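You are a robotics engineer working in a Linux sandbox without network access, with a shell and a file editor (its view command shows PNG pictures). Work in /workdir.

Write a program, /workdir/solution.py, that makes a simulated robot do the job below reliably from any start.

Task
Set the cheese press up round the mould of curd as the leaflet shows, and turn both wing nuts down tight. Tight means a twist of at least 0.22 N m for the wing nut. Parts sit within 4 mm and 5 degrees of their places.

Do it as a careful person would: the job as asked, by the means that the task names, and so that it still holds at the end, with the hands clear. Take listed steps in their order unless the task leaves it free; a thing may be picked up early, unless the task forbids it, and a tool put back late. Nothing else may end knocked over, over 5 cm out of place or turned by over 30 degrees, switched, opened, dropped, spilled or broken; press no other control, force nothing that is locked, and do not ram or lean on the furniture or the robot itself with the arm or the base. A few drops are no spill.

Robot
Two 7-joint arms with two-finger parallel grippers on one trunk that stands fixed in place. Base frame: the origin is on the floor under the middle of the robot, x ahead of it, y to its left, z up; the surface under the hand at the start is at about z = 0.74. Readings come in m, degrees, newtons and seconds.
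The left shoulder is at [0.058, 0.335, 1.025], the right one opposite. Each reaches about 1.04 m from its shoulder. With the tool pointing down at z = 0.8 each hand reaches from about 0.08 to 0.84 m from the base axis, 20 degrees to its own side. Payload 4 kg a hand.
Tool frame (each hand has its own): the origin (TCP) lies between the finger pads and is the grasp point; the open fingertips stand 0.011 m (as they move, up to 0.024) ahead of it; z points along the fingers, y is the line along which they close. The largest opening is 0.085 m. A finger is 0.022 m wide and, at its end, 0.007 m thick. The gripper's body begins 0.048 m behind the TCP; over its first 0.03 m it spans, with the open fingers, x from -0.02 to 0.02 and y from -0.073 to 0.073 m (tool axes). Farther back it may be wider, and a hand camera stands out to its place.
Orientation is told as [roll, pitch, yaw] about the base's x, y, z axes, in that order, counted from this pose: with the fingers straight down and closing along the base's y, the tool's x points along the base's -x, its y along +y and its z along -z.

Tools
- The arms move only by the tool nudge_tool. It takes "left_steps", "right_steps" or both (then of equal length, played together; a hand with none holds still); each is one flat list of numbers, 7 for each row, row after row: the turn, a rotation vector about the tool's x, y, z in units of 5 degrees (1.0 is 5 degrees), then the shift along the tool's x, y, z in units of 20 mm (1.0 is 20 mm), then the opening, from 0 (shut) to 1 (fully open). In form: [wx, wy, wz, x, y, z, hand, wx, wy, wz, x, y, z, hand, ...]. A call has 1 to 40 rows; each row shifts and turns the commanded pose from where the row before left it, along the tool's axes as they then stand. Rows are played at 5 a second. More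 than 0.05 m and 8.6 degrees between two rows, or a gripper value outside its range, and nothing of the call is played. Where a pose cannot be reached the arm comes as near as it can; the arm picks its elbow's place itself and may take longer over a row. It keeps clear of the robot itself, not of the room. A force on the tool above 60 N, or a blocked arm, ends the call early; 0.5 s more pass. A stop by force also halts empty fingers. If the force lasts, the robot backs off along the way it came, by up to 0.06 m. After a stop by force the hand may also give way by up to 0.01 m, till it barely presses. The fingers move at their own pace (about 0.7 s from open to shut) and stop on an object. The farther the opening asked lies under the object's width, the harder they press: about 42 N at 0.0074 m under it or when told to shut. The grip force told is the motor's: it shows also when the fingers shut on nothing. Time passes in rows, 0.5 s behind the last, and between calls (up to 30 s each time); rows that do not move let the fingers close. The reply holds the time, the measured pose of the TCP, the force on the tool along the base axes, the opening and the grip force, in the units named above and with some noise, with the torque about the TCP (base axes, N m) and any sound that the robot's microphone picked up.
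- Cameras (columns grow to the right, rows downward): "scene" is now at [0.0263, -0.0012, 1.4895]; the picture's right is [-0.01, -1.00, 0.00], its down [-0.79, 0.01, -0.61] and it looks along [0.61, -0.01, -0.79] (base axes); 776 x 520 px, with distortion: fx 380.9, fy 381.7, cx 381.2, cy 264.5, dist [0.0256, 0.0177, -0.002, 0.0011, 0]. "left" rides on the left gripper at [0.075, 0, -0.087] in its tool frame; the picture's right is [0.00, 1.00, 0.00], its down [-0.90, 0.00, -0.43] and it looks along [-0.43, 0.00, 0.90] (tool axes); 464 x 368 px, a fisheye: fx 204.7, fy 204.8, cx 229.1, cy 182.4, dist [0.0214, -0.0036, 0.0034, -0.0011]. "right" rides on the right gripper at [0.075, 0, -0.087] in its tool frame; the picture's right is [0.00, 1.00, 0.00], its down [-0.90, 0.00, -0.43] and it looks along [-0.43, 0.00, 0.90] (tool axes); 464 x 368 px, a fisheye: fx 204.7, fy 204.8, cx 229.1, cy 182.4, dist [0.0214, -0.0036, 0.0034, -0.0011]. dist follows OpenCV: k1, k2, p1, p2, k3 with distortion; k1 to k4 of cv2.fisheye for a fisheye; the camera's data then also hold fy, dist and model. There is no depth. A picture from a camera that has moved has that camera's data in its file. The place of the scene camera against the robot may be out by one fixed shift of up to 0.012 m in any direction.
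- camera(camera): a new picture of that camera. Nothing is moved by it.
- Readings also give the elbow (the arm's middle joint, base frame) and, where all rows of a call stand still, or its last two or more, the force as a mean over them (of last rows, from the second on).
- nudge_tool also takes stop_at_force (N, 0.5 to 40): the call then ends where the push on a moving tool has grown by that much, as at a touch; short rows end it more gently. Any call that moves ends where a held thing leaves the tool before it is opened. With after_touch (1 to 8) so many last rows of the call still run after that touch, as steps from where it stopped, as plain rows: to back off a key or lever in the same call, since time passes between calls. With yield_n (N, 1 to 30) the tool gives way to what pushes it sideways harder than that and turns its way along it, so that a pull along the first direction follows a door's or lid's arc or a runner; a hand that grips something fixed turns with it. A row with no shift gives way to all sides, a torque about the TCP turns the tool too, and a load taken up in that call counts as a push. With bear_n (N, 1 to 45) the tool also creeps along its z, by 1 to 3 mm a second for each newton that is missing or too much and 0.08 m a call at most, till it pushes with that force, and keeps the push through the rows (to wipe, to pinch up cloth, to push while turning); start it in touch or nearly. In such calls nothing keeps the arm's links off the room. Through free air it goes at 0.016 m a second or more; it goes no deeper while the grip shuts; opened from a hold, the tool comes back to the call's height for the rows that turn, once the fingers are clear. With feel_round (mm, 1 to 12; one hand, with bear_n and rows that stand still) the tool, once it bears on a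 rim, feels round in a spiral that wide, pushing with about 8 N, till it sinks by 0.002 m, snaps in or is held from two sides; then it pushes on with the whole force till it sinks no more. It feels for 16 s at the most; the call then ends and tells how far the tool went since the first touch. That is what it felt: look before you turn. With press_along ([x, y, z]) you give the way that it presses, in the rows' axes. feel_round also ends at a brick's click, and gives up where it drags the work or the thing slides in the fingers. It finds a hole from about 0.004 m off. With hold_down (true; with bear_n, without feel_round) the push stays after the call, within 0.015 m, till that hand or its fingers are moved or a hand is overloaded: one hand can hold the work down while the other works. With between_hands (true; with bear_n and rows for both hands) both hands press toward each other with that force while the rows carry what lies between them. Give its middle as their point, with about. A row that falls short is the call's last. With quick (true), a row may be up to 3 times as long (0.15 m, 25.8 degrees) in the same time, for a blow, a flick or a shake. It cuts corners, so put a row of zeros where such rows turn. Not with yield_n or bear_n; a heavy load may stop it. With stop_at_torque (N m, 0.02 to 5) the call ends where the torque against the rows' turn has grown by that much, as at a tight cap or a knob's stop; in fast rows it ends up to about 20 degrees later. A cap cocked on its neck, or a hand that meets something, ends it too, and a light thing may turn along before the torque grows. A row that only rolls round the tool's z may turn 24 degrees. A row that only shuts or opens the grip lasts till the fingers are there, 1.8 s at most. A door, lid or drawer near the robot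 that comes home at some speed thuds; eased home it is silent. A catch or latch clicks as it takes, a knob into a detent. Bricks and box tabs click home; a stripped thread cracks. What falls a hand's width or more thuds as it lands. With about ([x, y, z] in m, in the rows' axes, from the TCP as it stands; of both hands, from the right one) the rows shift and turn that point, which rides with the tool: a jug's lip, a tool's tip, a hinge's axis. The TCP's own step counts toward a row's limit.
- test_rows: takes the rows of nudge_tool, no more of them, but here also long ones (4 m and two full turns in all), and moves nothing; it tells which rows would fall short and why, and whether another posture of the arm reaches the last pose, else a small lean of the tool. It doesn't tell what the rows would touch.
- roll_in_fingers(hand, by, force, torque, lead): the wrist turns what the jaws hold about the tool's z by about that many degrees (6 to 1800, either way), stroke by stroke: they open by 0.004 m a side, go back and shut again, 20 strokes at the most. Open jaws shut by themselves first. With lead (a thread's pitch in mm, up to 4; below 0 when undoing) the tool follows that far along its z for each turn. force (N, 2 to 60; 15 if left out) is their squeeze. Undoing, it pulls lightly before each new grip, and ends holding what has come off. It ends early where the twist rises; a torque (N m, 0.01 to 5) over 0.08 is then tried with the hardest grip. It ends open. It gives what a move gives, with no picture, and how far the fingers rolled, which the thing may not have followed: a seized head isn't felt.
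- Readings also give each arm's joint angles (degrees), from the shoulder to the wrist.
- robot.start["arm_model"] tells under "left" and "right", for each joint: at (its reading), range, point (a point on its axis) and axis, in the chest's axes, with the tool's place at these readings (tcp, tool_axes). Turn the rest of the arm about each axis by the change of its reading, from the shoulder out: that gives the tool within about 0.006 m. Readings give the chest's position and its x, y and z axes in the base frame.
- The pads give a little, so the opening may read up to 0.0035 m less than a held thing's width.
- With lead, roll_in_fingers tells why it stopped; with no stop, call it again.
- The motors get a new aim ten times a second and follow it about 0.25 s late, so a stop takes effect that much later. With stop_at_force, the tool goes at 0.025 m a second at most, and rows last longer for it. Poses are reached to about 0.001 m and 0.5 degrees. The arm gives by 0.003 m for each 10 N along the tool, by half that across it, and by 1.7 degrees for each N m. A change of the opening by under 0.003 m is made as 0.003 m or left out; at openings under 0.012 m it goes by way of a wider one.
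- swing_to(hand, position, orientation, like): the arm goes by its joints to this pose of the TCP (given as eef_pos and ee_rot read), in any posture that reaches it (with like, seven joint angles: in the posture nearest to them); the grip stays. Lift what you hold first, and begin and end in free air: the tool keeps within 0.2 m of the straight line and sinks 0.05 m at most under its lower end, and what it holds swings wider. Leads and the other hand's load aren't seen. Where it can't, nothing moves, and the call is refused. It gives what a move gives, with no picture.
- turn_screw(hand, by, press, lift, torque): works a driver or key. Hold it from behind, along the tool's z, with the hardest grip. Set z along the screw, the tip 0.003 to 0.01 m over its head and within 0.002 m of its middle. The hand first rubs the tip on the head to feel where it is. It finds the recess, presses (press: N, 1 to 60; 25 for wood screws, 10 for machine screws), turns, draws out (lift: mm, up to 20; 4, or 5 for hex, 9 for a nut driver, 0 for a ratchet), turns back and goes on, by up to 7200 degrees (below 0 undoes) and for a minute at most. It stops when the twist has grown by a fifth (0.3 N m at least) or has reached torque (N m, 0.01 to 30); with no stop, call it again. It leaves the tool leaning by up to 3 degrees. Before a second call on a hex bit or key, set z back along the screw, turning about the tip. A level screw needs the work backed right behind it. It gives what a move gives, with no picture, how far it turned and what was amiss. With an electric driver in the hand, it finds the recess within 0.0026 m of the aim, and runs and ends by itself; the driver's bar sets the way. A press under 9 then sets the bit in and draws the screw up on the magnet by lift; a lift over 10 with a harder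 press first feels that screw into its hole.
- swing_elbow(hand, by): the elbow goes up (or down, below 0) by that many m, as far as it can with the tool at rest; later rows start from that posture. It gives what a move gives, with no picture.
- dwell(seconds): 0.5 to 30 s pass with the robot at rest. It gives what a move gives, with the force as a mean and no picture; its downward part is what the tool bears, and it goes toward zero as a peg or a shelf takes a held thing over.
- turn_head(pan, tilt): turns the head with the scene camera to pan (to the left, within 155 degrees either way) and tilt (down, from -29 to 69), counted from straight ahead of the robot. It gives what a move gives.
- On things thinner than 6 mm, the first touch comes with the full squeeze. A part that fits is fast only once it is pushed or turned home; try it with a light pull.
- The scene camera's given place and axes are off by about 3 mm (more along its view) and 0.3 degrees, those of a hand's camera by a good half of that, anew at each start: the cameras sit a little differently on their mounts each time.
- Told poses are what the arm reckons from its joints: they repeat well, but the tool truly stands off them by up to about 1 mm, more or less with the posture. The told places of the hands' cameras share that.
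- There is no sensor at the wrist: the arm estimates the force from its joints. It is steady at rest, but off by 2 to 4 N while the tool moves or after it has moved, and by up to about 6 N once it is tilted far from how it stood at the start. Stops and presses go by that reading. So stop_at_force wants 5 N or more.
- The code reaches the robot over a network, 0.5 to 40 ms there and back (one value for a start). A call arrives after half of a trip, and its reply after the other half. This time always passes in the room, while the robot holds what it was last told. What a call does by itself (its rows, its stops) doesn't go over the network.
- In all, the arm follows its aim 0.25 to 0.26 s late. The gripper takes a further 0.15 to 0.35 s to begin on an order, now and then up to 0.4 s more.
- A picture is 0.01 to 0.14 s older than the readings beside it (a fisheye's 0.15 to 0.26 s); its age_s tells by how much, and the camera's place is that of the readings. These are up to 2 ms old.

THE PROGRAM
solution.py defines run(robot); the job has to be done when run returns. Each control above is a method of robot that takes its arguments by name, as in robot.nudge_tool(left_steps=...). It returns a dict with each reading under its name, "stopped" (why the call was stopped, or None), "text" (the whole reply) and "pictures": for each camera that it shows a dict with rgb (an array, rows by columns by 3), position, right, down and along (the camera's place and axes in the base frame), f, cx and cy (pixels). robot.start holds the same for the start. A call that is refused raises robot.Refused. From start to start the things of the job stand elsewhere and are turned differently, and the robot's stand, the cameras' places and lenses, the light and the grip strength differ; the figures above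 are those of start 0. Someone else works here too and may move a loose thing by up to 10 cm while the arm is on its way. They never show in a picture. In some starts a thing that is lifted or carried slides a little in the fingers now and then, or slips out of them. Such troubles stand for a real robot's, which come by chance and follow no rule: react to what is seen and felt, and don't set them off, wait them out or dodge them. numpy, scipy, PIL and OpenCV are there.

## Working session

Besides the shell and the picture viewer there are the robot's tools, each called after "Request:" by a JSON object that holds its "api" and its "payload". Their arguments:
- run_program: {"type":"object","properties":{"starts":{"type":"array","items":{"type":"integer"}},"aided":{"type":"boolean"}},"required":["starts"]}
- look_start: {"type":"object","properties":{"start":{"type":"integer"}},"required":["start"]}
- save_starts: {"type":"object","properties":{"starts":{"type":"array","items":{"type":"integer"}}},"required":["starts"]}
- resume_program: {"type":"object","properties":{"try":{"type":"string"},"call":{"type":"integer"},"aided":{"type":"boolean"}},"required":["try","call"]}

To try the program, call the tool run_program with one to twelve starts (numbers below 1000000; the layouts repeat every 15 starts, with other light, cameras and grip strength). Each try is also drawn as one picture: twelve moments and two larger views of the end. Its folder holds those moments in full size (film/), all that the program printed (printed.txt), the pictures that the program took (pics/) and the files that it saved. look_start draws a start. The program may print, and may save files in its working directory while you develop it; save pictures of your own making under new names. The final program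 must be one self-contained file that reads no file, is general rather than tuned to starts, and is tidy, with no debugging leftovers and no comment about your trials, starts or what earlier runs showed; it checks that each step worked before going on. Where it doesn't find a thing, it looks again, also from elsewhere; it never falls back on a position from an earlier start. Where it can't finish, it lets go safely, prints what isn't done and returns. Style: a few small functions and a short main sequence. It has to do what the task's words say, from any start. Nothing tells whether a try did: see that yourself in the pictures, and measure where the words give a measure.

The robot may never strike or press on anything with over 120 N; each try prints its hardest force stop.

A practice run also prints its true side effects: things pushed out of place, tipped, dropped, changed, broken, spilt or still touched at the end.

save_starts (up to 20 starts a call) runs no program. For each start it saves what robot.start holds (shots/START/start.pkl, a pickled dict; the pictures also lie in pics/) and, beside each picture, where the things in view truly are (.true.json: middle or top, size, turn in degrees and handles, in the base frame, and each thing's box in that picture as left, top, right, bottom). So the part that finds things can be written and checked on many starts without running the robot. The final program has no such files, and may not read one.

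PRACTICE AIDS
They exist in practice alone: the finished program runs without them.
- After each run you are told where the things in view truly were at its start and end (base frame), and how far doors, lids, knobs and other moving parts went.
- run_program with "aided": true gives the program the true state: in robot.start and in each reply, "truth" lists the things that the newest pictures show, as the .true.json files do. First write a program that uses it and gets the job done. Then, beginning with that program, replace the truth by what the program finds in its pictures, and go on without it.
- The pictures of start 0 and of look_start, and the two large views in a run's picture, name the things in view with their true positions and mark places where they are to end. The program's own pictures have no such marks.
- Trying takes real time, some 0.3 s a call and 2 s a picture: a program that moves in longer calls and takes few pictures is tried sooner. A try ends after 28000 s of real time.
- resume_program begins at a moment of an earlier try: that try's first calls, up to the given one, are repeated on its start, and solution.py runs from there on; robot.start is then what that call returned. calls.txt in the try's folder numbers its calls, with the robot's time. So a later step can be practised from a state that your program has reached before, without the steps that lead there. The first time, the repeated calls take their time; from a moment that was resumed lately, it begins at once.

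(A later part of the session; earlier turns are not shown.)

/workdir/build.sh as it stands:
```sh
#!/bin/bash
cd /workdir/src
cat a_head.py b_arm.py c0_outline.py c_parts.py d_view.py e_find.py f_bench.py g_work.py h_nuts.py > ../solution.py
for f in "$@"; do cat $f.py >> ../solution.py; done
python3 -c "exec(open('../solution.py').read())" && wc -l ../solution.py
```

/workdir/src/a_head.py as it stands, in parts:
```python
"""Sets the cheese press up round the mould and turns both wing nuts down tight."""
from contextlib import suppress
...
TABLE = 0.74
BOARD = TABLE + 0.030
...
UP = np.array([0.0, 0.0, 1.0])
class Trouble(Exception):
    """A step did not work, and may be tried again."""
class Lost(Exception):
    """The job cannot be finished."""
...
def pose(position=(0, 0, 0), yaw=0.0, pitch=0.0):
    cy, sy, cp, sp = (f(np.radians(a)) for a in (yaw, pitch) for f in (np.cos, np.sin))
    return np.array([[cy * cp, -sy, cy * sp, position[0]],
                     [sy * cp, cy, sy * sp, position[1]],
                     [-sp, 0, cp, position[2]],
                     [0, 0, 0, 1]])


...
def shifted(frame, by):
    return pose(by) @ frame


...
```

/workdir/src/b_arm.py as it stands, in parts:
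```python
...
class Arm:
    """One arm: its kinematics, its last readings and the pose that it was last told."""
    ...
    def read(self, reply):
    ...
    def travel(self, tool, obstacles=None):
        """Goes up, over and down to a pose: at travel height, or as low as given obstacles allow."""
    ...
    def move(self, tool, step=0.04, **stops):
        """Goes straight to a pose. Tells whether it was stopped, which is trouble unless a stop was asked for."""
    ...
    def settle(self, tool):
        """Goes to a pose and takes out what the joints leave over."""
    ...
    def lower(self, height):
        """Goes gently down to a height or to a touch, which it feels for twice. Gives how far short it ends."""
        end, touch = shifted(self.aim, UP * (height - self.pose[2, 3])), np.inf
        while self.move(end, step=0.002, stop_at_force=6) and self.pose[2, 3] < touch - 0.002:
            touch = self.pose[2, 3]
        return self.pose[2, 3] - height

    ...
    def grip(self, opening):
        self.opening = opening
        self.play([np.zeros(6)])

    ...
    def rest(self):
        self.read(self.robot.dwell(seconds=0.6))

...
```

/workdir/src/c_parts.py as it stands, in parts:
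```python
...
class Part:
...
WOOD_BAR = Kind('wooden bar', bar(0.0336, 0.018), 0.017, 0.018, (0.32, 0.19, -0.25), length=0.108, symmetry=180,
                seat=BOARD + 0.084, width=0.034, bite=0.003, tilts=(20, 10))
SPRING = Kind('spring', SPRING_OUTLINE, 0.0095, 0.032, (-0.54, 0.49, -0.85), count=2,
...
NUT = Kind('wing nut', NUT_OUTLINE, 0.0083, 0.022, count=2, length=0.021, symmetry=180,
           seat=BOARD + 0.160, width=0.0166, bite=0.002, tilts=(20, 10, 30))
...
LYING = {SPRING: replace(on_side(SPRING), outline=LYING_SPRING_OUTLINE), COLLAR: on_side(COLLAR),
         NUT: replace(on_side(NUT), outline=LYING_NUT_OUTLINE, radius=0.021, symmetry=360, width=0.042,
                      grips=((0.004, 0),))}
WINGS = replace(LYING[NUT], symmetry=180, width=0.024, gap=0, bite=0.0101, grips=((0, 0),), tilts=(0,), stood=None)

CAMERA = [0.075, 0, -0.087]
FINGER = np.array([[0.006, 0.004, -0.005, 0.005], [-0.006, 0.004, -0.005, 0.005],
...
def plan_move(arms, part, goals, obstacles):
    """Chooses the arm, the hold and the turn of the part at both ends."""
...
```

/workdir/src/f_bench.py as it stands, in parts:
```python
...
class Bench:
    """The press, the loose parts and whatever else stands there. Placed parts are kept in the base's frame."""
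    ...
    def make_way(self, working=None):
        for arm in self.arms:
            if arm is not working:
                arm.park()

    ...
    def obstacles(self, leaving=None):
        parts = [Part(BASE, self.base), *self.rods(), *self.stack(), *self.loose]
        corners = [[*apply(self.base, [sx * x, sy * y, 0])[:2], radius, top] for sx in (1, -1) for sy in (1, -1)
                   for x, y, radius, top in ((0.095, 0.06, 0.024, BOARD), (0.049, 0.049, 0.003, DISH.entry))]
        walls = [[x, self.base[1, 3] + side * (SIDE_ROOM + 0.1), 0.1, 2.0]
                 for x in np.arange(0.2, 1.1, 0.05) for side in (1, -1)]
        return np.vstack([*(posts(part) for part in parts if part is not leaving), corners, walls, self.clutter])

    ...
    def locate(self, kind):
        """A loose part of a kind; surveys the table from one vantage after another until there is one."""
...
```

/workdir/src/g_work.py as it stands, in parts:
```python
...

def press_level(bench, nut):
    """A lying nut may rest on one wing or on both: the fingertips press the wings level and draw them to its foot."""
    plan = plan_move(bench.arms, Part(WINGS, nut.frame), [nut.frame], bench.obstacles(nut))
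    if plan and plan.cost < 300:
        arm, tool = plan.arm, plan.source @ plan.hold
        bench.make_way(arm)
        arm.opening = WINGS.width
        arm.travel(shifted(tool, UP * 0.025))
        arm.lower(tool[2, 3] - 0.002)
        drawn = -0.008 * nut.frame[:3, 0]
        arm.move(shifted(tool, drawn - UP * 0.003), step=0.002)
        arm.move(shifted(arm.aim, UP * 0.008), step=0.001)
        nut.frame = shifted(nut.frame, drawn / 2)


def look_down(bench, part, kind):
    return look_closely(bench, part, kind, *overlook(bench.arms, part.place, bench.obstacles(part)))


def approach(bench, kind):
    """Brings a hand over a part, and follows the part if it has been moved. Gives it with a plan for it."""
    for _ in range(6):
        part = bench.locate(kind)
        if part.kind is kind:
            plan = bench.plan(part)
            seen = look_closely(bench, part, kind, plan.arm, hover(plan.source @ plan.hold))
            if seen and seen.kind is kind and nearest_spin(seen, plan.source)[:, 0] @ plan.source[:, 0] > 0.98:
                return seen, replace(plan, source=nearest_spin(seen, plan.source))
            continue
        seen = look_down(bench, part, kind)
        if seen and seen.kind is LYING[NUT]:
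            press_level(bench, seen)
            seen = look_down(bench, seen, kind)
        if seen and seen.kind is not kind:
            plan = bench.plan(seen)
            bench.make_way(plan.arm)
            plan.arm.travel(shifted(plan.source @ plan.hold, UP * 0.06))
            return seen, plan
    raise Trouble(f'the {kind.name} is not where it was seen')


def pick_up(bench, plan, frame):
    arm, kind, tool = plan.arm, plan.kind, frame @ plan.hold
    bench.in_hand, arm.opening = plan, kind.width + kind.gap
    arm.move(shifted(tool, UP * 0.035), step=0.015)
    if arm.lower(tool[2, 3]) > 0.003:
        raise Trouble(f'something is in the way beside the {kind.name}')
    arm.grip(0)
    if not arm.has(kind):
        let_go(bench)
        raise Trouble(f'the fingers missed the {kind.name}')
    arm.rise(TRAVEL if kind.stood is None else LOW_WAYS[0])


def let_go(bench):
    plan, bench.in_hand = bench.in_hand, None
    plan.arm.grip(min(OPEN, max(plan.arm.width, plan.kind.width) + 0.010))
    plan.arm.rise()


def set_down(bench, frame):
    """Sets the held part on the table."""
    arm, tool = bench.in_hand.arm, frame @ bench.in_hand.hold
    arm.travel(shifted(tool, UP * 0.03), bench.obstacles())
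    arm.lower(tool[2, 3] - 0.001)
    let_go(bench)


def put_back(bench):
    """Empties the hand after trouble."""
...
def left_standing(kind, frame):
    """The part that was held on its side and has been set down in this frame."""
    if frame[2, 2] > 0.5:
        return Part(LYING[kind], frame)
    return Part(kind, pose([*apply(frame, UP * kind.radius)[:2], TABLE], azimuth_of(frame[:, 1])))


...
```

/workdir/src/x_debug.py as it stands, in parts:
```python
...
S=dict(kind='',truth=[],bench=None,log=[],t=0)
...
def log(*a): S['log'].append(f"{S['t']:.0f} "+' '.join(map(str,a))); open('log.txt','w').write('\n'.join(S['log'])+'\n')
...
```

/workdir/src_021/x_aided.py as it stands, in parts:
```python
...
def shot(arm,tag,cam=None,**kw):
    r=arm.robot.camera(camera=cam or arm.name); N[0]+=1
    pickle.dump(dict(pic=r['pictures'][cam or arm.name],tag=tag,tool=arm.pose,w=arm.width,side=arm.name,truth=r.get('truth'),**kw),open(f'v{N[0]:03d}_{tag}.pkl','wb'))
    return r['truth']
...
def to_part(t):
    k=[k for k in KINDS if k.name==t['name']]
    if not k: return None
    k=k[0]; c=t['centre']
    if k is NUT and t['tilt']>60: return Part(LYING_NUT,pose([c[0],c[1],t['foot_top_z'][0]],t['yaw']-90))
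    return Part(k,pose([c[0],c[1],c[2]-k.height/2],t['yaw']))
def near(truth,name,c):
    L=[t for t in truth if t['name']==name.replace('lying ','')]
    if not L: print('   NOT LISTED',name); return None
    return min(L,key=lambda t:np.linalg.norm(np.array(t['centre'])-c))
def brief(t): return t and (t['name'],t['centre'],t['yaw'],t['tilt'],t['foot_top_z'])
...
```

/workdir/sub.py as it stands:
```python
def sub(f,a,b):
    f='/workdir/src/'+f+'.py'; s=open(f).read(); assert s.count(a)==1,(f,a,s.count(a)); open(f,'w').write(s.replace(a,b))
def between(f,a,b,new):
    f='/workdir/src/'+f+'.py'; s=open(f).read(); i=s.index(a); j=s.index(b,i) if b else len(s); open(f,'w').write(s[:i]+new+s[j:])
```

```bash
cd /workdir && python3 - <<'E'
from sub import *
sub('c_parts',"seat=BOARD + 0.084, width=0.034, bite=0.003, tilts=(20, 10))","seat=BOARD + 0.084, width=0.034, bite=0.003, tilts=(20, 10), least=0.32)")
sub('x_debug',"""truetilt {t['tilt']}\"""","""truetilt {t['tilt']}{'R' if kind.name=='wing nut' and t['tilt']==90 and t['foot_top_z'][1]>0.7595 else ''}\"""")
sub('x_debug',"log('STOP',reply['stopped'][:200])","log('STOP',reply['stopped'][:60],reply[self.name+'_eef_pos'])")
sub('x_debug',"_print=print","""_passes=Arm.passes
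def passes(self,stops,obstacles):
    r=_passes(self,stops,obstacles); log(f'   low way {stops[-1][0][2]-TABLE:.3f} stops {len(stops)} {r}'); return r
Arm.passes=passes
_print=print""")
E
cat > src/x_test.py <<'E'

def run(robot):
    bench=Bench(robot); S['bench']=bench; S['kind']='nut'; drops=0
    for k in range(14):
        try:
            put_back(bench)
            part,plan=approach(bench,NUT); pick_up(bench,plan,plan.source); bench.loose.remove(part)
            if part.kind is NUT:
                drops+=1
                if drops>4: break
                plan.arm.move(shifted(plan.source@plan.hold@pose(pitch=20+3*k),UP*0.05)); let_go(bench); log('DROP'); bench.loose.append(Part(LYING[NUT],plan.source,2))
            else:
                set_down(bench,plan.goal); bench.loose.append(left_standing(NUT,plan.goal))
        except Trouble as t: log('Trouble',t)
        if S['t']>900: break
    put_back(bench); _print('t',S['t'],drops)
E
./build.sh x_lib x_debug x_test
```

```text
1433 ../solution.py
```

Request:
{"api": "run_program", "payload": {"starts": [0,11,14], "aided": true}}

```text
start 0: the program ran to its end; ended at 535 s after 261 calls; force stops 0; side effects: none; picture: runs/023_start0/film.png
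truly, at the start (base frame, m): whey dish middle [0.64, 0.205, 0.75], turned 88.0 degrees; cheese mould middle [0.749, -0.221, 0.77], turned -160.0 degrees; yellow pressing disc middle [0.461, 0.346, 0.755], turned -84.0 degrees; red pusher block middle [0.783, -0.086, 0.758], turned 134.0 degrees; wooden pressing bar middle [0.432, 0.169, 0.749], turned -89.0 degrees; metal top bar middle [0.478, -0.106, 0.745], turned -92.0 degrees; spring middle [0.747, 0.24, 0.756], turned 60.0 degrees; brass collar middle [0.636, 0.324, 0.744], turned -44.0 degrees; spring middle [0.768, -0.433, 0.756], turned 33.0 degrees; brass collar middle [0.544, -0.189, 0.744], turned -26.0 degrees; wing nut middle [0.733, 0.324, 0.748], turned -125.0 degrees; wing nut middle [0.586, -0.413, 0.748], turned 43.0 degrees; cheese press base middle [0.61, 0.0, 0.838], turned -90.0 degrees
truly, at the end (base frame, m): whey dish middle [0.64, 0.205, 0.75], turned 88.0 degrees; cheese mould middle [0.749, -0.221, 0.77], turned -160.0 degrees; yellow pressing disc middle [0.461, 0.346, 0.755], turned -84.0 degrees; red pusher block middle [0.783, -0.086, 0.758], turned 134.0 degrees; wooden pressing bar middle [0.432, 0.169, 0.749], turned -89.0 degrees; metal top bar middle [0.478, -0.106, 0.745], turned -92.0 degrees; spring middle [0.758, 0.186, 0.756], turned 59.0 degrees; brass collar middle [0.636, 0.324, 0.744], turned -44.0 degrees; spring middle [0.768, -0.433, 0.756], turned 33.0 degrees; brass collar middle [0.544, -0.189, 0.744], turned -26.0 degrees; wing nut middle [0.747, 0.299, 0.751], turned 74.0 degrees; wing nut middle [0.55, -0.415, 0.751], turned -127.0 degrees; leaflet middle [0.901, 0.289, 0.873], turned -86.0 degrees; cheese press base middle [0.61, 0.0, 0.838], turned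 -90.0 degrees
t 535.0 5

start 11: the program ran to its end; ended at 1009 s after 451 calls; force stops 0; side effects: none; picture: runs/023_start11/film.png
truly, at the start (base frame, m): whey dish middle [0.625, 0.237, 0.75], turned -95.0 degrees; cheese mould middle [0.663, -0.197, 0.77], turned -76.0 degrees; yellow pressing disc middle [0.471, 0.185, 0.755], turned -103.0 degrees; red pusher block middle [0.429, -0.068, 0.758], turned -133.0 degrees; wooden pressing bar middle [0.355, 0.145, 0.749], turned -86.0 degrees; metal top bar middle [0.432, -0.225, 0.745], turned 85.0 degrees; spring middle [0.35, 0.337, 0.756], turned 87.0 degrees; brass collar middle [0.65, 0.436, 0.744], turned -138.0 degrees; spring middle [0.685, -0.037, 0.756], turned 79.0 degrees; brass collar middle [0.513, -0.381, 0.744], turned -62.0 degrees; wing nut middle [0.468, 0.342, 0.748], turned -139.0 degrees; wing nut middle [0.553, -0.279, 0.748], turned 18.0 degrees; cheese press base middle [0.56, 0.0, 0.838], turned -90.0 degrees; leaflet middle [0.837, 0.4, 0.873], turned -90.0 degrees
truly, at the end (base frame, m): whey dish middle [0.625, 0.237, 0.75], turned -95.0 degrees; cheese mould middle [0.663, -0.197, 0.77], turned -76.0 degrees; yellow pressing disc middle [0.471, 0.185, 0.755], turned -103.0 degrees; red pusher block middle [0.429, -0.068, 0.758], turned -133.0 degrees; wooden pressing bar middle [0.355, 0.145, 0.749], turned -86.0 degrees; metal top bar middle [0.432, -0.225, 0.745], turned 85.0 degrees; spring middle [0.35, 0.337, 0.756], turned 87.0 degrees; brass collar middle [0.65, 0.436, 0.744], turned -138.0 degrees; spring middle [0.685, -0.037, 0.756], turned 79.0 degrees; brass collar middle [0.513, -0.381, 0.744], turned -62.0 degrees; wing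 nut middle [0.49, 0.298, 0.748], turned -148.0 degrees; wing nut middle [0.556, -0.24, 0.751], turned 33.0 degrees; cheese press base middle [0.56, 0.0, 0.838], turned -90.0 degrees
truly, parts that move: goods wagon rear wheel turns from 0 (shut) to 360 (open) degrees: -0 at the start, -0 to -0 on the way, -0 at the end
t 1008.9 5

start 14: the program ran to its end; ended at 955 s after 427 calls; force stops 0; side effects: none; picture: runs/023_start14/film.png
truly, at the start (base frame, m): whey dish middle [0.724, 0.225, 0.75], turned -104.0 degrees; cheese mould middle [0.761, -0.391, 0.77], turned 120.0 degrees; yellow pressing disc middle [0.547, 0.333, 0.755], turned 21.0 degrees; red pusher block middle [0.836, -0.069, 0.758], turned -164.0 degrees; wooden pressing bar middle [0.468, 0.096, 0.749], turned -86.0 degrees; metal top bar middle [0.561, -0.284, 0.745], turned 146.0 degrees; spring middle [0.524, 0.173, 0.756], turned 91.0 degrees; brass collar middle [0.651, 0.469, 0.744], turned 28.0 degrees; spring middle [0.646, -0.392, 0.756], turned 58.0 degrees; brass collar middle [0.534, -0.059, 0.744], turned 113.0 degrees; wing nut middle [0.687, 0.404, 0.748], turned -82.0 degrees; wing nut middle [0.467, -0.107, 0.748], turned -13.0 degrees; cheese press base middle [0.66, 0.0, 0.838], turned -90.0 degrees
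truly, at the end (base frame, m): whey dish middle [0.724, 0.225, 0.75], turned -104.0 degrees; cheese mould middle [0.761, -0.391, 0.77], turned 120.0 degrees; yellow pressing disc middle [0.547, 0.333, 0.755], turned 21.0 degrees; red pusher block middle [0.836, -0.069, 0.758], turned -164.0 degrees; wooden pressing bar middle [0.468, 0.096, 0.749], turned -86.0 degrees; metal top bar middle [0.561, -0.284, 0.745], turned 146.0 degrees; spring middle [0.524, 0.173, 0.756], turned 91.0 degrees; brass collar middle [0.651, 0.469, 0.744], turned 28.0 degrees; spring middle [0.646, -0.392, 0.756], turned 58.0 degrees; brass collar middle [0.534, -0.059, 0.744], turned 113.0 degrees; wing nut middle [0.746, 0.433, 0.748], turned -51.0 degrees; wing nut middle [0.503, -0.196, 0.748], turned -42.0 degrees; cheese press base middle [0.66, 0.0, 0.838], turned -90.0 degrees
t 954.8 3
```

```bash
cd /workdir && for s in 0 11 14; do echo == $s; awk '$1>40' runs/023_start$s/log.txt | grep -v " plan \|press base\|SOUND" | grep -v "find [^w]\|find w[ho]" | sed 's/find wing nut//; s/ xy .*//; s/truetilt/T/; s/  */ /g' | cut -c1-90 | paste -sd'|' | fold -w 4000; done
```

```text
== 0
68 v3 lying 0.81 [ 0.584 -0.414] err [-1.8 -0.8 0.3] T 90|80 lower press_level short 2.8 F [-0.9 -1.6 2.4] w 0.0235|93 v4 lying 0.84 [ 0.579 -0.407] err [-1.7 -1.4 0.3] T 90R|109 lower pick_up short -0.5 F [-1.2 2.1 1.3] w 0.0625|111 STOP stopped in row 1 (right hand): the held thing left the tool; [0.5863, -0.4141, 0.|115 Trouble the fingers missed the wing nut|122 v5 0.58 [ 0.55 -0.399] err [-1. -0.1 0. ] T 0 yaw 1.8|141 v6 lying 0.86 [0.734 0.324] err [ 1.2 -0.3 0.3] T 90|157 lower press_level short 1.7 F [-2.3 -0.8 2.9] w 0.024|173 v7 lying 0.87 [0.739 0.319] err [0.5 0.1 0.3] T 90|190 lower pick_up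 short -0.2 F [-1.9 -0.8 1.6] w 0.0616|193 low way 0.055 stops 5 False|194 low way 0.090 stops 5 True|208 lower set_down short 1.2 F [-0.3 0.5 3.2] w 0.042|223 v8 0.81 [0.739 0.32 ] err [0.3 0.2 0. ] T 0 yaw -0.8|229 lower pick_up short -0.4 F [-1.3 -1.3 0.5] w 0.0363|239 DROP|249 v9 lying 0.57 [0.742 0.298] err [-0.4 0.8 0.3] T 90R|270 v10 0.77 [ 0.551 -0.399] err [-0.3 0.1 0. ] T 0 yaw 1.3|276 lower pick_up short 0.5 F [-1.6 0.1 0.6] w 0.0363|288 DROP|295 v11 0.50 [ 0.547 -0.415] err [-2.6 -1.4 0. ] T 0 yaw -1.3|314 v12 lying 0.74 [0.742 0.297] err [0.1 0.4 0.3] T 90R|334 lower press_level short 1.6 F [-2.6 -0.6 2.4] w 0.024|355 v13 lying 0.76 [0.748 0.304] err [ 1.1 -0.1 0.3] T 90R|377 lower pick_up short -0.7 F [ 0.2 -0.4 0.7] w 0.0616|383 Trouble the fingers missed the wing nut|397 v14 0.67 [0.748 0.324] err [1.3 0.1 0. ] T 0 yaw 0.5|412 v15 0.81 [0.748 0.324] err [0.9 0.1 0. ] T 0 yaw 1.1|418 lower pick_up short 0.1 F [-1.6 -0.1 0.8] w 0.0367|430 DROP|444 v16 0.46 [0.749 0.3 ] err [ 1.9 -0.4 0. ] T 0 yaw -0.0|463 v17 0.63 [ 0.549 -0.416] err [-0.9 -2.3 0. ] T 0 yaw 0.0|468 lower pick_up short -0.0 F [ 0.4 -1.3 0.2] w 0.0367|476 STOP stopped in row 6 (right hand): the arm was blocked (upper ar [0.5455, -0.421, 0.8|476 Trouble the right arm was stopped in row 6 (right hand): the arm was blocked (upper ar|477 low way 0.059 stops 3 False|477 low way 0.090 stops 2 False|478 low way 0.150 stops 2 False|490 lower set_down short 1.2 F [-0.4 0.7 2.2] w 0.0167|512 v18 0.80 [0.748 0.3 ] err [0.8 0.2 0. ] T 0 yaw -2.3|519 lower pick_up short 0.1 F [-0.3 0.2 2. ] w 0.0367|524 low way 0.059 stops 2 False|524 low way 0.090 stops 1 True|531 lower set_down short 1.0 F [-0.3 -0.8 4.9] w 0.0167
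== 11
90 v2 lying 0.66 [0.469 0.344] |90 v2 lying 0.57 [ 0.555 -0.278] |119 v3 lying 0.91 [0.468 0.344] err [-0.1 1.7 0.3] T 90|139 lower press_level short 1.7 F [1.1 1.4 4.3] w 0.024|160 v4 lying 0.72 [0.474 0.339] err [0.2 1.4 0.3] T 90R|176 lower pick_up short 0.5 F [-0.2 1.3 2.6] w 0.0624|182 Trouble the fingers missed the wing nut|190 v5 lying 0.47 [0.457 0.324] err [-0.4 3.5 0.3] T 90R|210 v6 lying 0.71 [ 0.554 -0.277] err [0.8 2.2 0.3] T 90|230 lower press_level short 2.0 F [-1.3 0.4 3.1] w 0.024|252 v7 lying 0.62 [ 0.55 -0.27] err [2.9 1.4 0.3] T 90R|273 lower pick_up short -0.0 F [ 1. 0.9 -0.7] w 0.062|279 Trouble the fingers missed the wing nut|292 v8 lying 0.41 [ 0.535 -0.226] err [ 2.9 -4.9 0.3] T 123|312 v9 lying 0.58 [0.457 0.322] err [-0. 2.5 0.3] T 90R|329 lower press_level short 1.8 F [-0.4 1.1 4.3] w 0.0236|346 v10 lying 0.54 [0.464 0.323] err [0.3 2.7 0.3] T 90R|365 lower pick_up short -0.9 F [ 1.5 1.3 -0.1] w 0.0616|372 Trouble the fingers missed the wing nut|382 v11 None|403 v12 lying 0.69 [ 0.532 -0.219] err [0.4 1.8 0.3] T 123|416 lower press_level short 4.2 F [-1.3 0.1 0.2] w 0.024|429 v13 lying 0.59 [ 0.533 -0.229] err [2.1 1.5 0.3] T 90R|458 lower pick_up short 0.1 F [-3. 2.8 -1.2] w 0.0616|464 Trouble the fingers missed the wing nut|484 v14 0.48 [ 0.54 -0.247] err [1.7 0.8 0. ] T 0 yaw 5.1|494 v15 0.62 [ 0.54 -0.247] err [2.3 0.6 0. ] T 0 yaw 3.7|500 lower pick_up short -0.0 F [-1.8 -0.1 -2.2] w 0.0364|506 STOP stopped in row 6 (right hand): the arm was blocked (upper ar [0.5395, -0.248, 0.8|506 Trouble the right arm was stopped in row 6 (right hand): the arm was blocked (upper ar|507 STOP stopped in row 1 (right hand): the arm was blocked (upper ar [0.5386, -0.2512, 0.|507 low way 0.059 stops 5 True|521 lower set_down short 0.6 F [-1.1 -0.9 -1.1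] w 0.0164|603 v17 0.50 [0.495 0.286] |603 v17 0.44 [ 0.542 -0.245] |631 v18 lying 0.59 [0.741 0.51 ] err [251. 212.1 0.3] T 123|640 v19 None|658 v20 0.64 [ 0.542 -0.248] err [3.1 1. 0. ] T 0 yaw 3.1|664 lower pick_up short -0.5 F [-0.1 -0.7 -1.2] w 0.0364|671 STOP stopped in row 6 (right hand): the arm was blocked (upper ar [0.5378, -0.2529, 0.|671 Trouble the right arm was stopped in row 6 (right hand): the arm was blocked (upper ar|671 low way 0.059 stops 6 True|686 lower set_down short 0.5 F [-1.4 0.3 -0.7] w 0.0168|765 v22 0.48 [0.495 0.287] |765 v22 0.42 [ 0.539 -0.249] |792 v23 lying 0.56 [0.74 0.514] err [250.5 215.6 0.3] T 123|800 v24 None|817 v25 0.63 [ 0.543 -0.249] err [2.8 0.9 0. ] T 0 yaw 1.7|823 lower pick_up short -0.3 F [-0.6 0.2 -2.2] w 0.0364|834 DROP|842 v26 0.57 [ 0.557 -0.239] err [1. 0.1 0. ] T 0 yaw -0.2|852 v27 0.72 [ 0.558 -0.239] err [1.6 0.4 0. ] T 0 yaw -0.9|858 lower pick_up short -0.3 F [-0.6 0.8 -2.4] w 0.0368|865 STOP stopped in row 6 (right hand): the arm was blocked; the comm [0.5547, -0.2413, 0.|865 Trouble the right arm was stopped in row 6 (right hand): the arm was blocked; the comm|866 low way 0.059 stops 7 True|883 lower set_down short 0.8 F [-1.1 -0.6 0.9] w 0.0168|959 v29 0.45 [ 0.558 -0.236] |959 v29 0.45 [0.495 0.287] |986 v30 0.61 [ 0.557 -0.239] err [1.3 1. 0. ] T 0 yaw -2.7|992 lower pick_up short -0.5 F [ 0.1 0.3 -1.3] w 0.0364|997 low way 0.058 stops 2 True|1005 lower set_down short 0.8 F [-1.4 1.1 -1. ] w 0.0168
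== 14
51 v2 lying 0.63 [ 0.467 -0.108] |51 v2 lying 0.61 [0.686 0.408] |80 v3 lying 0.81 [ 0.467 -0.107] err [-0.1 -0.1 0.3] T 90|97 lower press_level short 1.9 F [0. 0.6 2.2] w 0.0245|115 v4 lying 0.73 [ 0.464 -0.098] err [-1.2 0.3 0.3] T 90R|134 lower pick_up short -1.1 F [ 0.9 -0.1 0.9] w 0.0625|136 STOP stopped in row 1 (left hand): the held thing left the tool; [0.4621, -0.1072, 0.7|140 Trouble the fingers missed the wing nut|151 v5 None|162 v6 lying 0.83 [0.686 0.404] err [-0.5 0.5 0.3] T 90|176 lower press_level short 1.8 F [ 0.8 -0.6 2.7] w 0.024|191 v7 lying 0.58 [0.694 0.404] err [-1.2 1.3 0.3] T 90R|233 lower pick_up short -0.3 F [-1.1 2. -1.7] w 0.062|240 Trouble the fingers missed the wing nut|274 v8 None|312 v10 0.53 [0.744 0.402] |312 v10 lying 0.47 [ 0.46 -0.045] |340 v11 None|357 v12 lying 0.62 [ 0.466 -0.042] err [0.1 1.5 0.3] T 123|382 lower press_level short 3.8 F [0. 0.2 5.9] w 0.0245|406 v13 lying 0.76 [ 0.468 -0.05 ] err [-0.3 0.4 0.3] T 90R|423 lower pick_up short 0.2 F [-1.1 1.4 -0.6] w 0.0625|424 STOP stopped in row 1 (left hand): the held thing left the tool; [0.4677, -0.0387, 0.7|429 Trouble the fingers missed the wing nut|437 v14 0.49 [ 0.467 -0.075] err [0.4 1.2 0. ] T 0 yaw 1.0|453 v15 0.76 [ 0.466 -0.078] err [-0.5 -1.6 0. ] T 0 yaw -0.6|459 lower pick_up short -0.0 F [ 0.3 -0.7 -0.8] w 0.0372|469 DROP|482 v16 0.75 [ 0.466 -0.093] err [-0.7 0.4 0. ] T 0 yaw -1.6|497 v17 0.64 [ 0.466 -0.093] err [-0.7 -0.2 0. ] T 0 yaw -0.2|502 lower pick_up short -0.1 F [-0.3 -0.7 -1.3] w 0.0367|514 DROP|528 v18 lying 0.65 [ 0.447 -0.116] err [-0.5 -0.3 0.3] T 90R|535 v19 lying 0.74 [ 0.445 -0.115] err [-1.5 1. 0.3] T 90R|554 lower press_level short 1.8 F [-0.1 -0.1 3.6] w 0.0235|575 v20 lying 0.81 [ 0.452 -0.109] err [-0.6 0.6 0.3] T 90R|591 lower pick_up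 short 0.7 F [ 3.8 -0.6 -1.2] w 0.062|599 Trouble the fingers missed the wing nut|607 v21 lying 0.59 [ 0.44 -0.111] err [-0.2 2.4 0.3] T 123|616 v22 lying 0.60 [ 0.438 -0.113] err [-1.5 -0. 0.3] T 123|640 lower press_level short 3.7 F [1. 0.5 5.2] w 0.0245|663 v23 lying 0.81 [ 0.444 -0.115] err [-0.9 -0.5 0.3] T 90R|687 lower pick_up short 0.0 F [-0.6 0.7 -0.4] w 0.062|694 Trouble the fingers missed the wing nut|710 v24 0.60 [ 0.463 -0.135] err [1. 0.6 0. ] T 0 yaw 1.3|725 v25 0.58 [ 0.461 -0.137] err [-0.8 -0.6 0. ] T 0 yaw 2.0|731 lower pick_up short -0.4 F [1. 1.5 0.6] w 0.0365|741 DROP|762 v26 lying 0.51 [ 0.488 -0.205] err [0.9 0.1 0.3] T 90R|782 v27 lying 0.65 [ 0.486 -0.206] err [-1. -1.1 0.3] T 90R|795 lower press_level short 1.9 F [-1.4 0.5 5.9] w 0.0235|808 v28 lying 0.65 [ 0.489 -0.199] err [-1.5 -1. 0.3] T 90R|832 lower pick_up short 0.6 F [-0.9 -0.1 0.3] w 0.0615|838 Trouble the fingers missed the wing nut|854 v29 lying 0.75 [ 0.508 -0.154] err [ 0.2 -1.4 0.3] T 90R|875 v30 lying 0.91 [ 0.507 -0.154] err [-1.1 -0.5 0.3] T 90R|900 lower press_level short 2.1 F [-1.5 2.8 4.4] w 0.0235|924 v31 lying 0.88 [ 0.504 -0.162] err [ 0. -1.1 0.3] T 90R|948 lower pick_up short -0.4 F [-0.5 0.9 -1.1] w 0.0625|955 Trouble the fingers missed the wing nut
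```

```bash
cd /workdir && cat > src/x_test.py <<'E'

def run(robot):
    bench=Bench(robot); S['bench']=bench; S['kind']='nut'
    bench.locate(NUT); L=LYING[NUT]
    V=[(0,0.0005,0.004),(-30,0.0003,0.001),(0,0.002,0.004),(-38,0.0003,0.0025)]
    k=0
    for nut in [p for p in bench.loose if p.kind is L]:
        nut=look_down(bench,nut,NUT); press_level(bench,nut)
        for n in range(5):
            look_down(bench,nut,NUT); c=[p for p in bench.loose if p.kind.name==NUT.name and np.linalg.norm(p.place-nut.place)<0.08]
            if not c or c[0].kind is NUT: log('lost or upright'); break
            nut=c[0]; tilt,bite,x=V[k%4]; k+=1
            kind=replace(L,bite=bite,grips=((x,0),),tilts=(tilt,),stood=None)
            plan=plan_move(bench.arms,Part(kind,nut.frame),[nut.frame],bench.obstacles(nut))
            if not plan or plan.cost>100: log('no plan'); continue
            arm=plan.arm; tool=plan.source@plan.hold; bench.make_way(arm); arm.opening=0.056
            try:
                arm.travel(shifted(tool,UP*0.03)); arm.lower(tool[2,3]+0.002); arm.settle(tool); arm.rest(); e=np.round((arm.pose-tool)[:3,3]*1000,1)
                shot(arm,'pre'); arm.grip(0); arm.rest(); w=arm.width; f=arm.force; T=shot(arm,'post')
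                arm.move(shifted(tool,UP*0.02),step=0.005); arm.rest(); t=near(shot(arm,'up'),'wing nut',nut.place)
                log('RESULT',tilt,bite,x,'err',e,'w',w,arm.width,'F',f,brief(t))
                arm.lower(tool[2,3]+0.001); arm.grip(0.056)
            except Trouble as t: log('RESULT',tilt,bite,x,t)
    _print('t',S['t'])
E
./build.sh x_lib x_debug x_test
```

```text
1441 ../solution.py
```

Request:
{"api": "run_program", "payload": {"starts": [0,11], "aided": true}}

```text
start 0: the program ran to its end; ended at 387 s after 235 calls; force stops 0; side effects: none; picture: runs/024_start0/film.png
truly, at the start (base frame, m): whey dish middle [0.64, 0.205, 0.75], turned 88.0 degrees; cheese mould middle [0.749, -0.221, 0.77], turned -160.0 degrees; yellow pressing disc middle [0.461, 0.346, 0.755], turned -84.0 degrees; red pusher block middle [0.783, -0.086, 0.758], turned 134.0 degrees; wooden pressing bar middle [0.432, 0.169, 0.749], turned -89.0 degrees; metal top bar middle [0.478, -0.106, 0.745], turned -92.0 degrees; spring middle [0.747, 0.24, 0.756], turned 60.0 degrees; brass collar middle [0.636, 0.324, 0.744], turned -44.0 degrees; spring middle [0.768, -0.433, 0.756], turned 33.0 degrees; brass collar middle [0.544, -0.189, 0.744], turned -26.0 degrees; wing nut middle [0.733, 0.324, 0.748], turned -125.0 degrees; wing nut middle [0.586, -0.413, 0.748], turned 43.0 degrees; cheese press base middle [0.61, 0.0, 0.838], turned -90.0 degrees
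truly, at the end (base frame, m): whey dish middle [0.64, 0.205, 0.75], turned 88.0 degrees; cheese mould middle [0.749, -0.221, 0.77], turned -160.0 degrees; yellow pressing disc middle [0.461, 0.346, 0.755], turned -84.0 degrees; red pusher block middle [0.783, -0.086, 0.758], turned 134.0 degrees; wooden pressing bar middle [0.432, 0.169, 0.749], turned -89.0 degrees; metal top bar middle [0.478, -0.106, 0.745], turned -92.0 degrees; spring middle [0.747, 0.24, 0.756], turned 60.0 degrees; brass collar middle [0.636, 0.324, 0.744], turned -44.0 degrees; spring middle [0.768, -0.433, 0.756], turned 33.0 degrees; brass collar middle [0.544, -0.189, 0.744], turned -26.0 degrees; wing nut middle [0.74, 0.3, 0.751], turned -93.0 degrees; wing nut middle [0.575, -0.41, 0.748], turned 37.0 degrees; leaflet middle [0.901, 0.289, 0.873], turned -86.0 degrees; cheese press base middle [0.61, 0.0, 0.838], turned -90.0 degrees
t 387.3

start 11: the program ran to its end; ended at 346 s after 168 calls; force stops 0; side effects: none; picture: runs/024_start11/film.png
truly, at the start (base frame, m): whey dish middle [0.625, 0.237, 0.75], turned -95.0 degrees; cheese mould middle [0.663, -0.197, 0.77], turned -76.0 degrees; yellow pressing disc middle [0.471, 0.185, 0.755], turned -103.0 degrees; red pusher block middle [0.429, -0.068, 0.758], turned -133.0 degrees; wooden pressing bar middle [0.355, 0.145, 0.749], turned -86.0 degrees; metal top bar middle [0.432, -0.225, 0.745], turned 85.0 degrees; spring middle [0.35, 0.337, 0.756], turned 87.0 degrees; brass collar middle [0.65, 0.436, 0.744], turned -138.0 degrees; spring middle [0.685, -0.037, 0.756], turned 79.0 degrees; brass collar middle [0.513, -0.381, 0.744], turned -62.0 degrees; wing nut middle [0.468, 0.342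, 0.748], turned -139.0 degrees; wing nut middle [0.553, -0.279, 0.748], turned 18.0 degrees; cheese press base middle [0.56, 0.0, 0.838], turned -90.0 degrees; leaflet middle [0.837, 0.4, 0.873], turned -90.0 degrees
truly, at the end (base frame, m): whey dish middle [0.625, 0.237, 0.75], turned -95.0 degrees; cheese mould middle [0.663, -0.197, 0.77], turned -76.0 degrees; yellow pressing disc middle [0.471, 0.185, 0.755], turned -103.0 degrees; red pusher block middle [0.429, -0.068, 0.758], turned -133.0 degrees; wooden pressing bar middle [0.355, 0.145, 0.749], turned -86.0 degrees; metal top bar middle [0.432, -0.225, 0.745], turned 85.0 degrees; spring middle [0.35, 0.337, 0.756], turned 87.0 degrees; brass collar middle [0.65, 0.436, 0.744], turned -138.0 degrees; spring middle [0.685, -0.037, 0.756], turned 79.0 degrees; brass collar middle [0.513, -0.381, 0.744], turned -62.0 degrees; wing nut middle [0.485, 0.287, 0.748], turned -162.0 degrees; wing nut middle [0.546, -0.247, 0.751], turned -71.0 degrees; cheese press base middle [0.56, 0.0, 0.838], turned -90.0 degrees; lid middle [0.92, -0.53, 0.866], turned -90.0 degrees
t 345.8
```

```bash
cd /workdir && for s in 0 11; do echo == $s; grep "RESULT\|find wing\|lost\|no plan" runs/024_start$s/log.txt | cut -c1-190; done
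```

```text
== 0
38    v2 find wing nut lying 0.66 [ 0.585 -0.415] 
38    v2 find wing nut lying 0.65 [0.735 0.324] 
65    v3 find wing nut lying 0.78 [ 0.585 -0.414] err [-1.4 -1.2  0.3] truetilt 90
90    v4 find wing nut lying 0.84 [ 0.576 -0.409] err [-1.6 -0.3  0.3] truetilt 90R
111 RESULT 0 0.0005 0.004 err [-0.2  0.7 -0.3] w 0.0411 0.0411 F [-0.8 -0.9 -0.9] ('wing nut', [0.577, -0.409, 0.768], 42.0, 90, [0.753, 0.782])
124    v8 find wing nut lying 0.84 [ 0.576 -0.41 ] err [-1.7 -0.7  0.3] truetilt 90R
147 RESULT -30 0.0003 0.001 err [ 0.9 -0.9  0.2] w 0.0411 0.0411 F [-0.5  0.9  3.4] ('wing nut', [0.576, -0.408, 0.768], 42.0, 90, [0.754, 0.782])
161    v12 find wing nut lying 0.80 [ 0.575 -0.409] err [-0.8 -0.9  0.3] truetilt 90R
180 RESULT 0 0.002 0.004 err [ 0.2 -0.  -1.2] w 0.0411 0.0411 F [-0.1 -1.3  0.1] ('wing nut', [0.576, -0.408, 0.768], 41.0, 90, [0.754, 0.783])
192    v16 find wing nut lying 0.82 [ 0.575 -0.409] err [-1.5 -0.5  0.3] truetilt 90R
213 RESULT -38 0.0003 0.0025 err [0.2 0.2 0.3] w 0.0411 0.0411 F [-1.1  1.7  5.4] ('wing nut', [0.575, -0.409, 0.768], 39.0, 90, [0.753, 0.782])
227    v20 find wing nut lying 0.84 [ 0.574 -0.41 ] err [-1.1 -0.9  0.3] truetilt 90R
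250 RESULT 0 0.0005 0.004 err [-0.4 -0.2  0.3] w 0.0411 0.0411 F [-0.5 -1.4 -1.5] ('wing nut', [0.575, -0.41, 0.767], 38.0, 90, [0.753, 0.782])
273    v24 find wing nut lying 0.80 [0.735 0.324] err [1.5 0.1 0.3] truetilt 90
306    v25 find wing nut lying 0.82 [0.741 0.321] err [1.  0.2 0.3] truetilt 90R
330 RESULT -30 0.0003 0.001 err [-0.9 -0.4 -0.4] w 0.0411 0.0411 F [-0.7  0.9 -1.3] ('wing nut', [0.74, 0.321, 0.769], -125.0, 90, [0.755, 0.783])
347    v29 find wing nut lying 0.78 [0.74  0.321] err [ 0.2 -0.7  0.3] truetilt 90R
370 RESULT 0 0.002 0.004 err [ 0.  -0.2 -0.6] w 0.0161 0.0161 F [1.  0.  4.4] ('wing nut', [0.735, 0.325, 0.775], -167.0, 106, [0.751, 0.8])
387    v33 find wing nut  0.50 [0.741 0.3  ] err [1.3 0.5 0. ] truetilt 0 yaw 0.7
387 lost or upright
== 11
87    v2 find wing nut lying 0.65 [0.469 0.343] 
87    v2 find wing nut lying 0.59 [ 0.556 -0.278] 
115    v3 find wing nut lying 0.92 [0.468 0.344] err [-0.4  1.6  0.3] truetilt 90
155    v4 find wing nut lying 0.64 [0.469 0.336] err [-1.2  0.5  0.3] truetilt 90R
175 RESULT 0 0.0005 0.004 err [ 0.  -0.2  0.3] w 0.016 0.016 F [0.7 0.4 4.2] ('wing nut', [0.472, 0.331, 0.778], -179.0, 77, [0.754, 0.802])
188    v8 find wing nut None
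188 lost or upright
208    v9 find wing nut lying 0.73 [ 0.554 -0.277] err [1.2 2.  0.3] truetilt 90
248    v10 find wing nut lying 0.78 [ 0.553 -0.269] err [0.9 1.4 0.3] truetilt 90R
276 RESULT -30 0.0003 0.001 err [-0.1  0.2  0.2] w 0.0412 0.0412 F [-0.2  1.7 -1.8] ('wing nut', [0.553, -0.269, 0.767], 18.0, 91, [0.753, 0.782])
297    v14 find wing nut lying 0.77 [ 0.554 -0.269] err [0.8 1.  0.3] truetilt 90R
324 RESULT 0 0.002 0.004 err [0.3 0.  0. ] w 0.004 0.004 F [-1.4  0.9 -1.4] ('wing nut', [0.546, -0.247, 0.771], -72.0, 2, [0.759, 0.783])
346    v18 find wing nut  0.63 [ 0.547 -0.246] err [0.5 1.2 0. ] truetilt 0 yaw -1.9
346 lost or upright
```

```bash
cd /workdir && python3 - <<'E'
from sub import *
s=open('src/g_work.py').read(); i=s.index('def press_level'); j=s.index('def look_down'); open('src/x_press.py','w').write('\nWINGS = replace(LYING[NUT], symmetry=180, width=0.024, gap=0, bite=0.0101, grips=((0, 0),), tilts=(0,), stood=None)\n'+s[i:j])
between('g_work','def press_level','def look_down','')
sub('g_work','''        if seen and seen.kind is LYING[NUT]:
            press_level(bench, seen)
            seen = look_down(bench, seen, kind)
''','')
between('c_parts','WINGS = ','\nCAMERA','')
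sub('c_parts',"                      grips=((0.004, 0),))}","                      bite=-0.0012, gap=0.016, grips=((0.003, 0),))}")
sub('g_work','''        raise Trouble(f'something is in the way beside the {kind.name}')
''','''        raise Trouble(f'something is in the way beside the {kind.name}')
    if kind.stood is not None:
        arm.settle(tool)
''')
E
cat > src/x_test.py <<'E'

def tip(bench,nut):
    k=replace(WINGS,grips=((0.016,0),),symmetry=360,bite=0.004)
    plan=plan_move(bench.arms,Part(k,nut.frame),[nut.frame],bench.obstacles(nut))
    if not plan or plan.cost>100: return
    arm,tool=plan.arm,plan.source@plan.hold; bench.make_way(arm); arm.opening=0.024
    arm.travel(shifted(tool,UP*0.025)); arm.lower(tool[2,3]); arm.move(shifted(arm.aim,UP*0.008),step=0.001)
def run(robot):
    bench=Bench(robot); S['bench']=bench; S['kind']='nut'
    bench.locate(NUT); L=LYING[NUT]; k=0
    for nut in [p for p in bench.loose if p.kind is L]:
      try:
        for n in range(3):
            def again(nut):
                look_down(bench,nut,NUT); c=[p for p in bench.loose if p.kind.name==NUT.name and np.linalg.norm(p.place-nut.place)<0.08]
                if not c or c[0].kind is NUT: raise Lost('lost or upright')
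                return c[0]
            nut=again(nut); k+=1
            if k%2: tip(bench,nut); nut=again(nut)
            elif n==0: press_level(bench,nut); nut=again(nut)
            plan=bench.plan(nut); arm=plan.arm; bench.make_way(arm); arm.travel(shifted(plan.source@plan.hold,UP*0.06))
            try:
                pick_up(bench,plan,plan.source); w=arm.width; bench.loose.remove(nut); set_down(bench,plan.goal)
                t=near(shot(arm,'up'),'wing nut',nut.place); log('RESULT',w,brief(t)); bench.loose.append(nut)
                if t['tilt']<5 and n<2:
                    arm.travel(shifted(plan.goal@plan.hold,UP*0.06)); pick_up(bench,plan,plan.goal); bench.loose.remove(nut); set_down(bench,shifted(plan.source,UP*0.003)); bench.loose.append(nut)
            except Trouble as t:
                log('RESULT',t); put_back(bench)
                if nut not in bench.loose: bench.loose.append(nut)
      except (Lost,Trouble) as t: log('RESULT',t)
    _print('t',S['t'])
E
./build.sh x_lib x_debug x_press x_test
```

```text
1448 ../solution.py
```

Request:
{"api": "run_program", "payload": {"starts": [0,11,14], "aided": true}}

```text
start 0: the program ran to its end; ended at 325 s after 173 calls; force stops 0; side effects: none; picture: runs/025_start0/film.png
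truly, at the start (base frame, m): whey dish middle [0.64, 0.205, 0.75], turned 88.0 degrees; cheese mould middle [0.749, -0.221, 0.77], turned -160.0 degrees; yellow pressing disc middle [0.461, 0.346, 0.755], turned -84.0 degrees; red pusher block middle [0.783, -0.086, 0.758], turned 134.0 degrees; wooden pressing bar middle [0.432, 0.169, 0.749], turned -89.0 degrees; metal top bar middle [0.478, -0.106, 0.745], turned -92.0 degrees; spring middle [0.747, 0.24, 0.756], turned 60.0 degrees; brass collar middle [0.636, 0.324, 0.744], turned -44.0 degrees; spring middle [0.768, -0.433, 0.756], turned 33.0 degrees; brass collar middle [0.544, -0.189, 0.744], turned -26.0 degrees; wing nut middle [0.733, 0.324, 0.748], turned -125.0 degrees; wing nut middle [0.586, -0.413, 0.748], turned 43.0 degrees; cheese press base middle [0.61, 0.0, 0.838], turned -90.0 degrees
truly, at the end (base frame, m): whey dish middle [0.64, 0.205, 0.75], turned 88.0 degrees; cheese mould middle [0.749, -0.221, 0.77], turned -160.0 degrees; yellow pressing disc middle [0.461, 0.346, 0.755], turned -84.0 degrees; red pusher block middle [0.783, -0.086, 0.758], turned 134.0 degrees; wooden pressing bar middle [0.432, 0.169, 0.749], turned -89.0 degrees; metal top bar middle [0.478, -0.106, 0.745], turned -92.0 degrees; spring middle [0.747, 0.24, 0.756], turned 60.0 degrees; brass collar middle [0.636, 0.324, 0.744], turned -44.0 degrees; spring middle [0.768, -0.433, 0.756], turned 33.0 degrees; brass collar middle [0.544, -0.189, 0.744], turned -26.0 degrees; wing nut middle [0.74, 0.338, 0.751], turned -105.0 degrees; wing nut middle [0.566, -0.406, 0.751], turned 136.0 degrees; leaflet middle [0.901, 0.289, 0.873], turned -86.0 degrees; cheese press base middle [0.61, 0.0, 0.838], turned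 -90.0 degrees
t 324.5

start 11: the program ran to its end; ended at 635 s after 331 calls; force stops 0; side effects: none; picture: runs/025_start11/film.png
truly, at the start (base frame, m): whey dish middle [0.625, 0.237, 0.75], turned -95.0 degrees; cheese mould middle [0.663, -0.197, 0.77], turned -76.0 degrees; yellow pressing disc middle [0.471, 0.185, 0.755], turned -103.0 degrees; red pusher block middle [0.429, -0.068, 0.758], turned -133.0 degrees; wooden pressing bar middle [0.355, 0.145, 0.749], turned -86.0 degrees; metal top bar middle [0.432, -0.225, 0.745], turned 85.0 degrees; spring middle [0.35, 0.337, 0.756], turned 87.0 degrees; brass collar middle [0.65, 0.436, 0.744], turned -138.0 degrees; spring middle [0.685, -0.037, 0.756], turned 79.0 degrees; brass collar middle [0.513, -0.381, 0.744], turned -62.0 degrees; wing nut middle [0.468, 0.342, 0.748], turned -139.0 degrees; wing nut middle [0.553, -0.279, 0.748], turned 18.0 degrees; cheese press base middle [0.56, 0.0, 0.838], turned -90.0 degrees; leaflet middle [0.837, 0.4, 0.873], turned -90.0 degrees
truly, at the end (base frame, m): whey dish middle [0.625, 0.237, 0.75], turned -95.0 degrees; cheese mould middle [0.663, -0.197, 0.77], turned -76.0 degrees; yellow pressing disc middle [0.471, 0.185, 0.755], turned -103.0 degrees; red pusher block middle [0.429, -0.068, 0.758], turned -133.0 degrees; wooden pressing bar middle [0.355, 0.145, 0.749], turned -86.0 degrees; metal top bar middle [0.432, -0.225, 0.745], turned 85.0 degrees; spring middle [0.35, 0.337, 0.756], turned 87.0 degrees; brass collar middle [0.65, 0.436, 0.744], turned -138.0 degrees; spring middle [0.685, -0.037, 0.756], turned 79.0 degrees; brass collar middle [0.513, -0.381, 0.744], turned -62.0 degrees; wing nut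 middle [0.457, 0.346, 0.751], turned 173.0 degrees; wing nut middle [0.545, -0.291, 0.751], turned 49.0 degrees; cheese press base middle [0.56, 0.0, 0.838], turned -90.0 degrees; lid middle [0.92, -0.53, 0.866], turned -90.0 degrees
t 635.0

start 14: the program ran to its end; ended at 337 s after 163 calls; force stops 0; side effects: none; picture: runs/025_start14/film.png
truly, at the start (base frame, m): whey dish middle [0.724, 0.225, 0.75], turned -104.0 degrees; cheese mould middle [0.761, -0.391, 0.77], turned 120.0 degrees; yellow pressing disc middle [0.547, 0.333, 0.755], turned 21.0 degrees; red pusher block middle [0.836, -0.069, 0.758], turned -164.0 degrees; wooden pressing bar middle [0.468, 0.096, 0.749], turned -86.0 degrees; metal top bar middle [0.561, -0.284, 0.745], turned 146.0 degrees; spring middle [0.524, 0.173, 0.756], turned 91.0 degrees; brass collar middle [0.651, 0.469, 0.744], turned 28.0 degrees; spring middle [0.646, -0.392, 0.756], turned 58.0 degrees; brass collar middle [0.534, -0.059, 0.744], turned 113.0 degrees; wing nut middle [0.687, 0.404, 0.748], turned -82.0 degrees; wing nut middle [0.467, -0.107, 0.748], turned -13.0 degrees; cheese press base middle [0.66, 0.0, 0.838], turned -90.0 degrees
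truly, at the end (base frame, m): whey dish middle [0.724, 0.225, 0.75], turned -104.0 degrees; cheese mould middle [0.761, -0.391, 0.77], turned 120.0 degrees; yellow pressing disc middle [0.547, 0.333, 0.755], turned 21.0 degrees; red pusher block middle [0.836, -0.069, 0.758], turned -164.0 degrees; wooden pressing bar middle [0.468, 0.096, 0.749], turned -86.0 degrees; metal top bar middle [0.561, -0.284, 0.745], turned 146.0 degrees; spring middle [0.524, 0.173, 0.756], turned 91.0 degrees; brass collar middle [0.651, 0.469, 0.744], turned 28.0 degrees; spring middle [0.646, -0.392, 0.756], turned 58.0 degrees; brass collar middle [0.534, -0.059, 0.744], turned 113.0 degrees; wing nut middle [0.702, 0.417, 0.751], turned 60.0 degrees; wing nut middle [0.479, -0.188, 0.751], turned -46.0 degrees; leaflet middle [0.952, 0.238, 0.873], turned -97.0 degrees; cheese press base middle [0.66, 0.0, 0.838], turned -90.0 degrees
t 336.5
```

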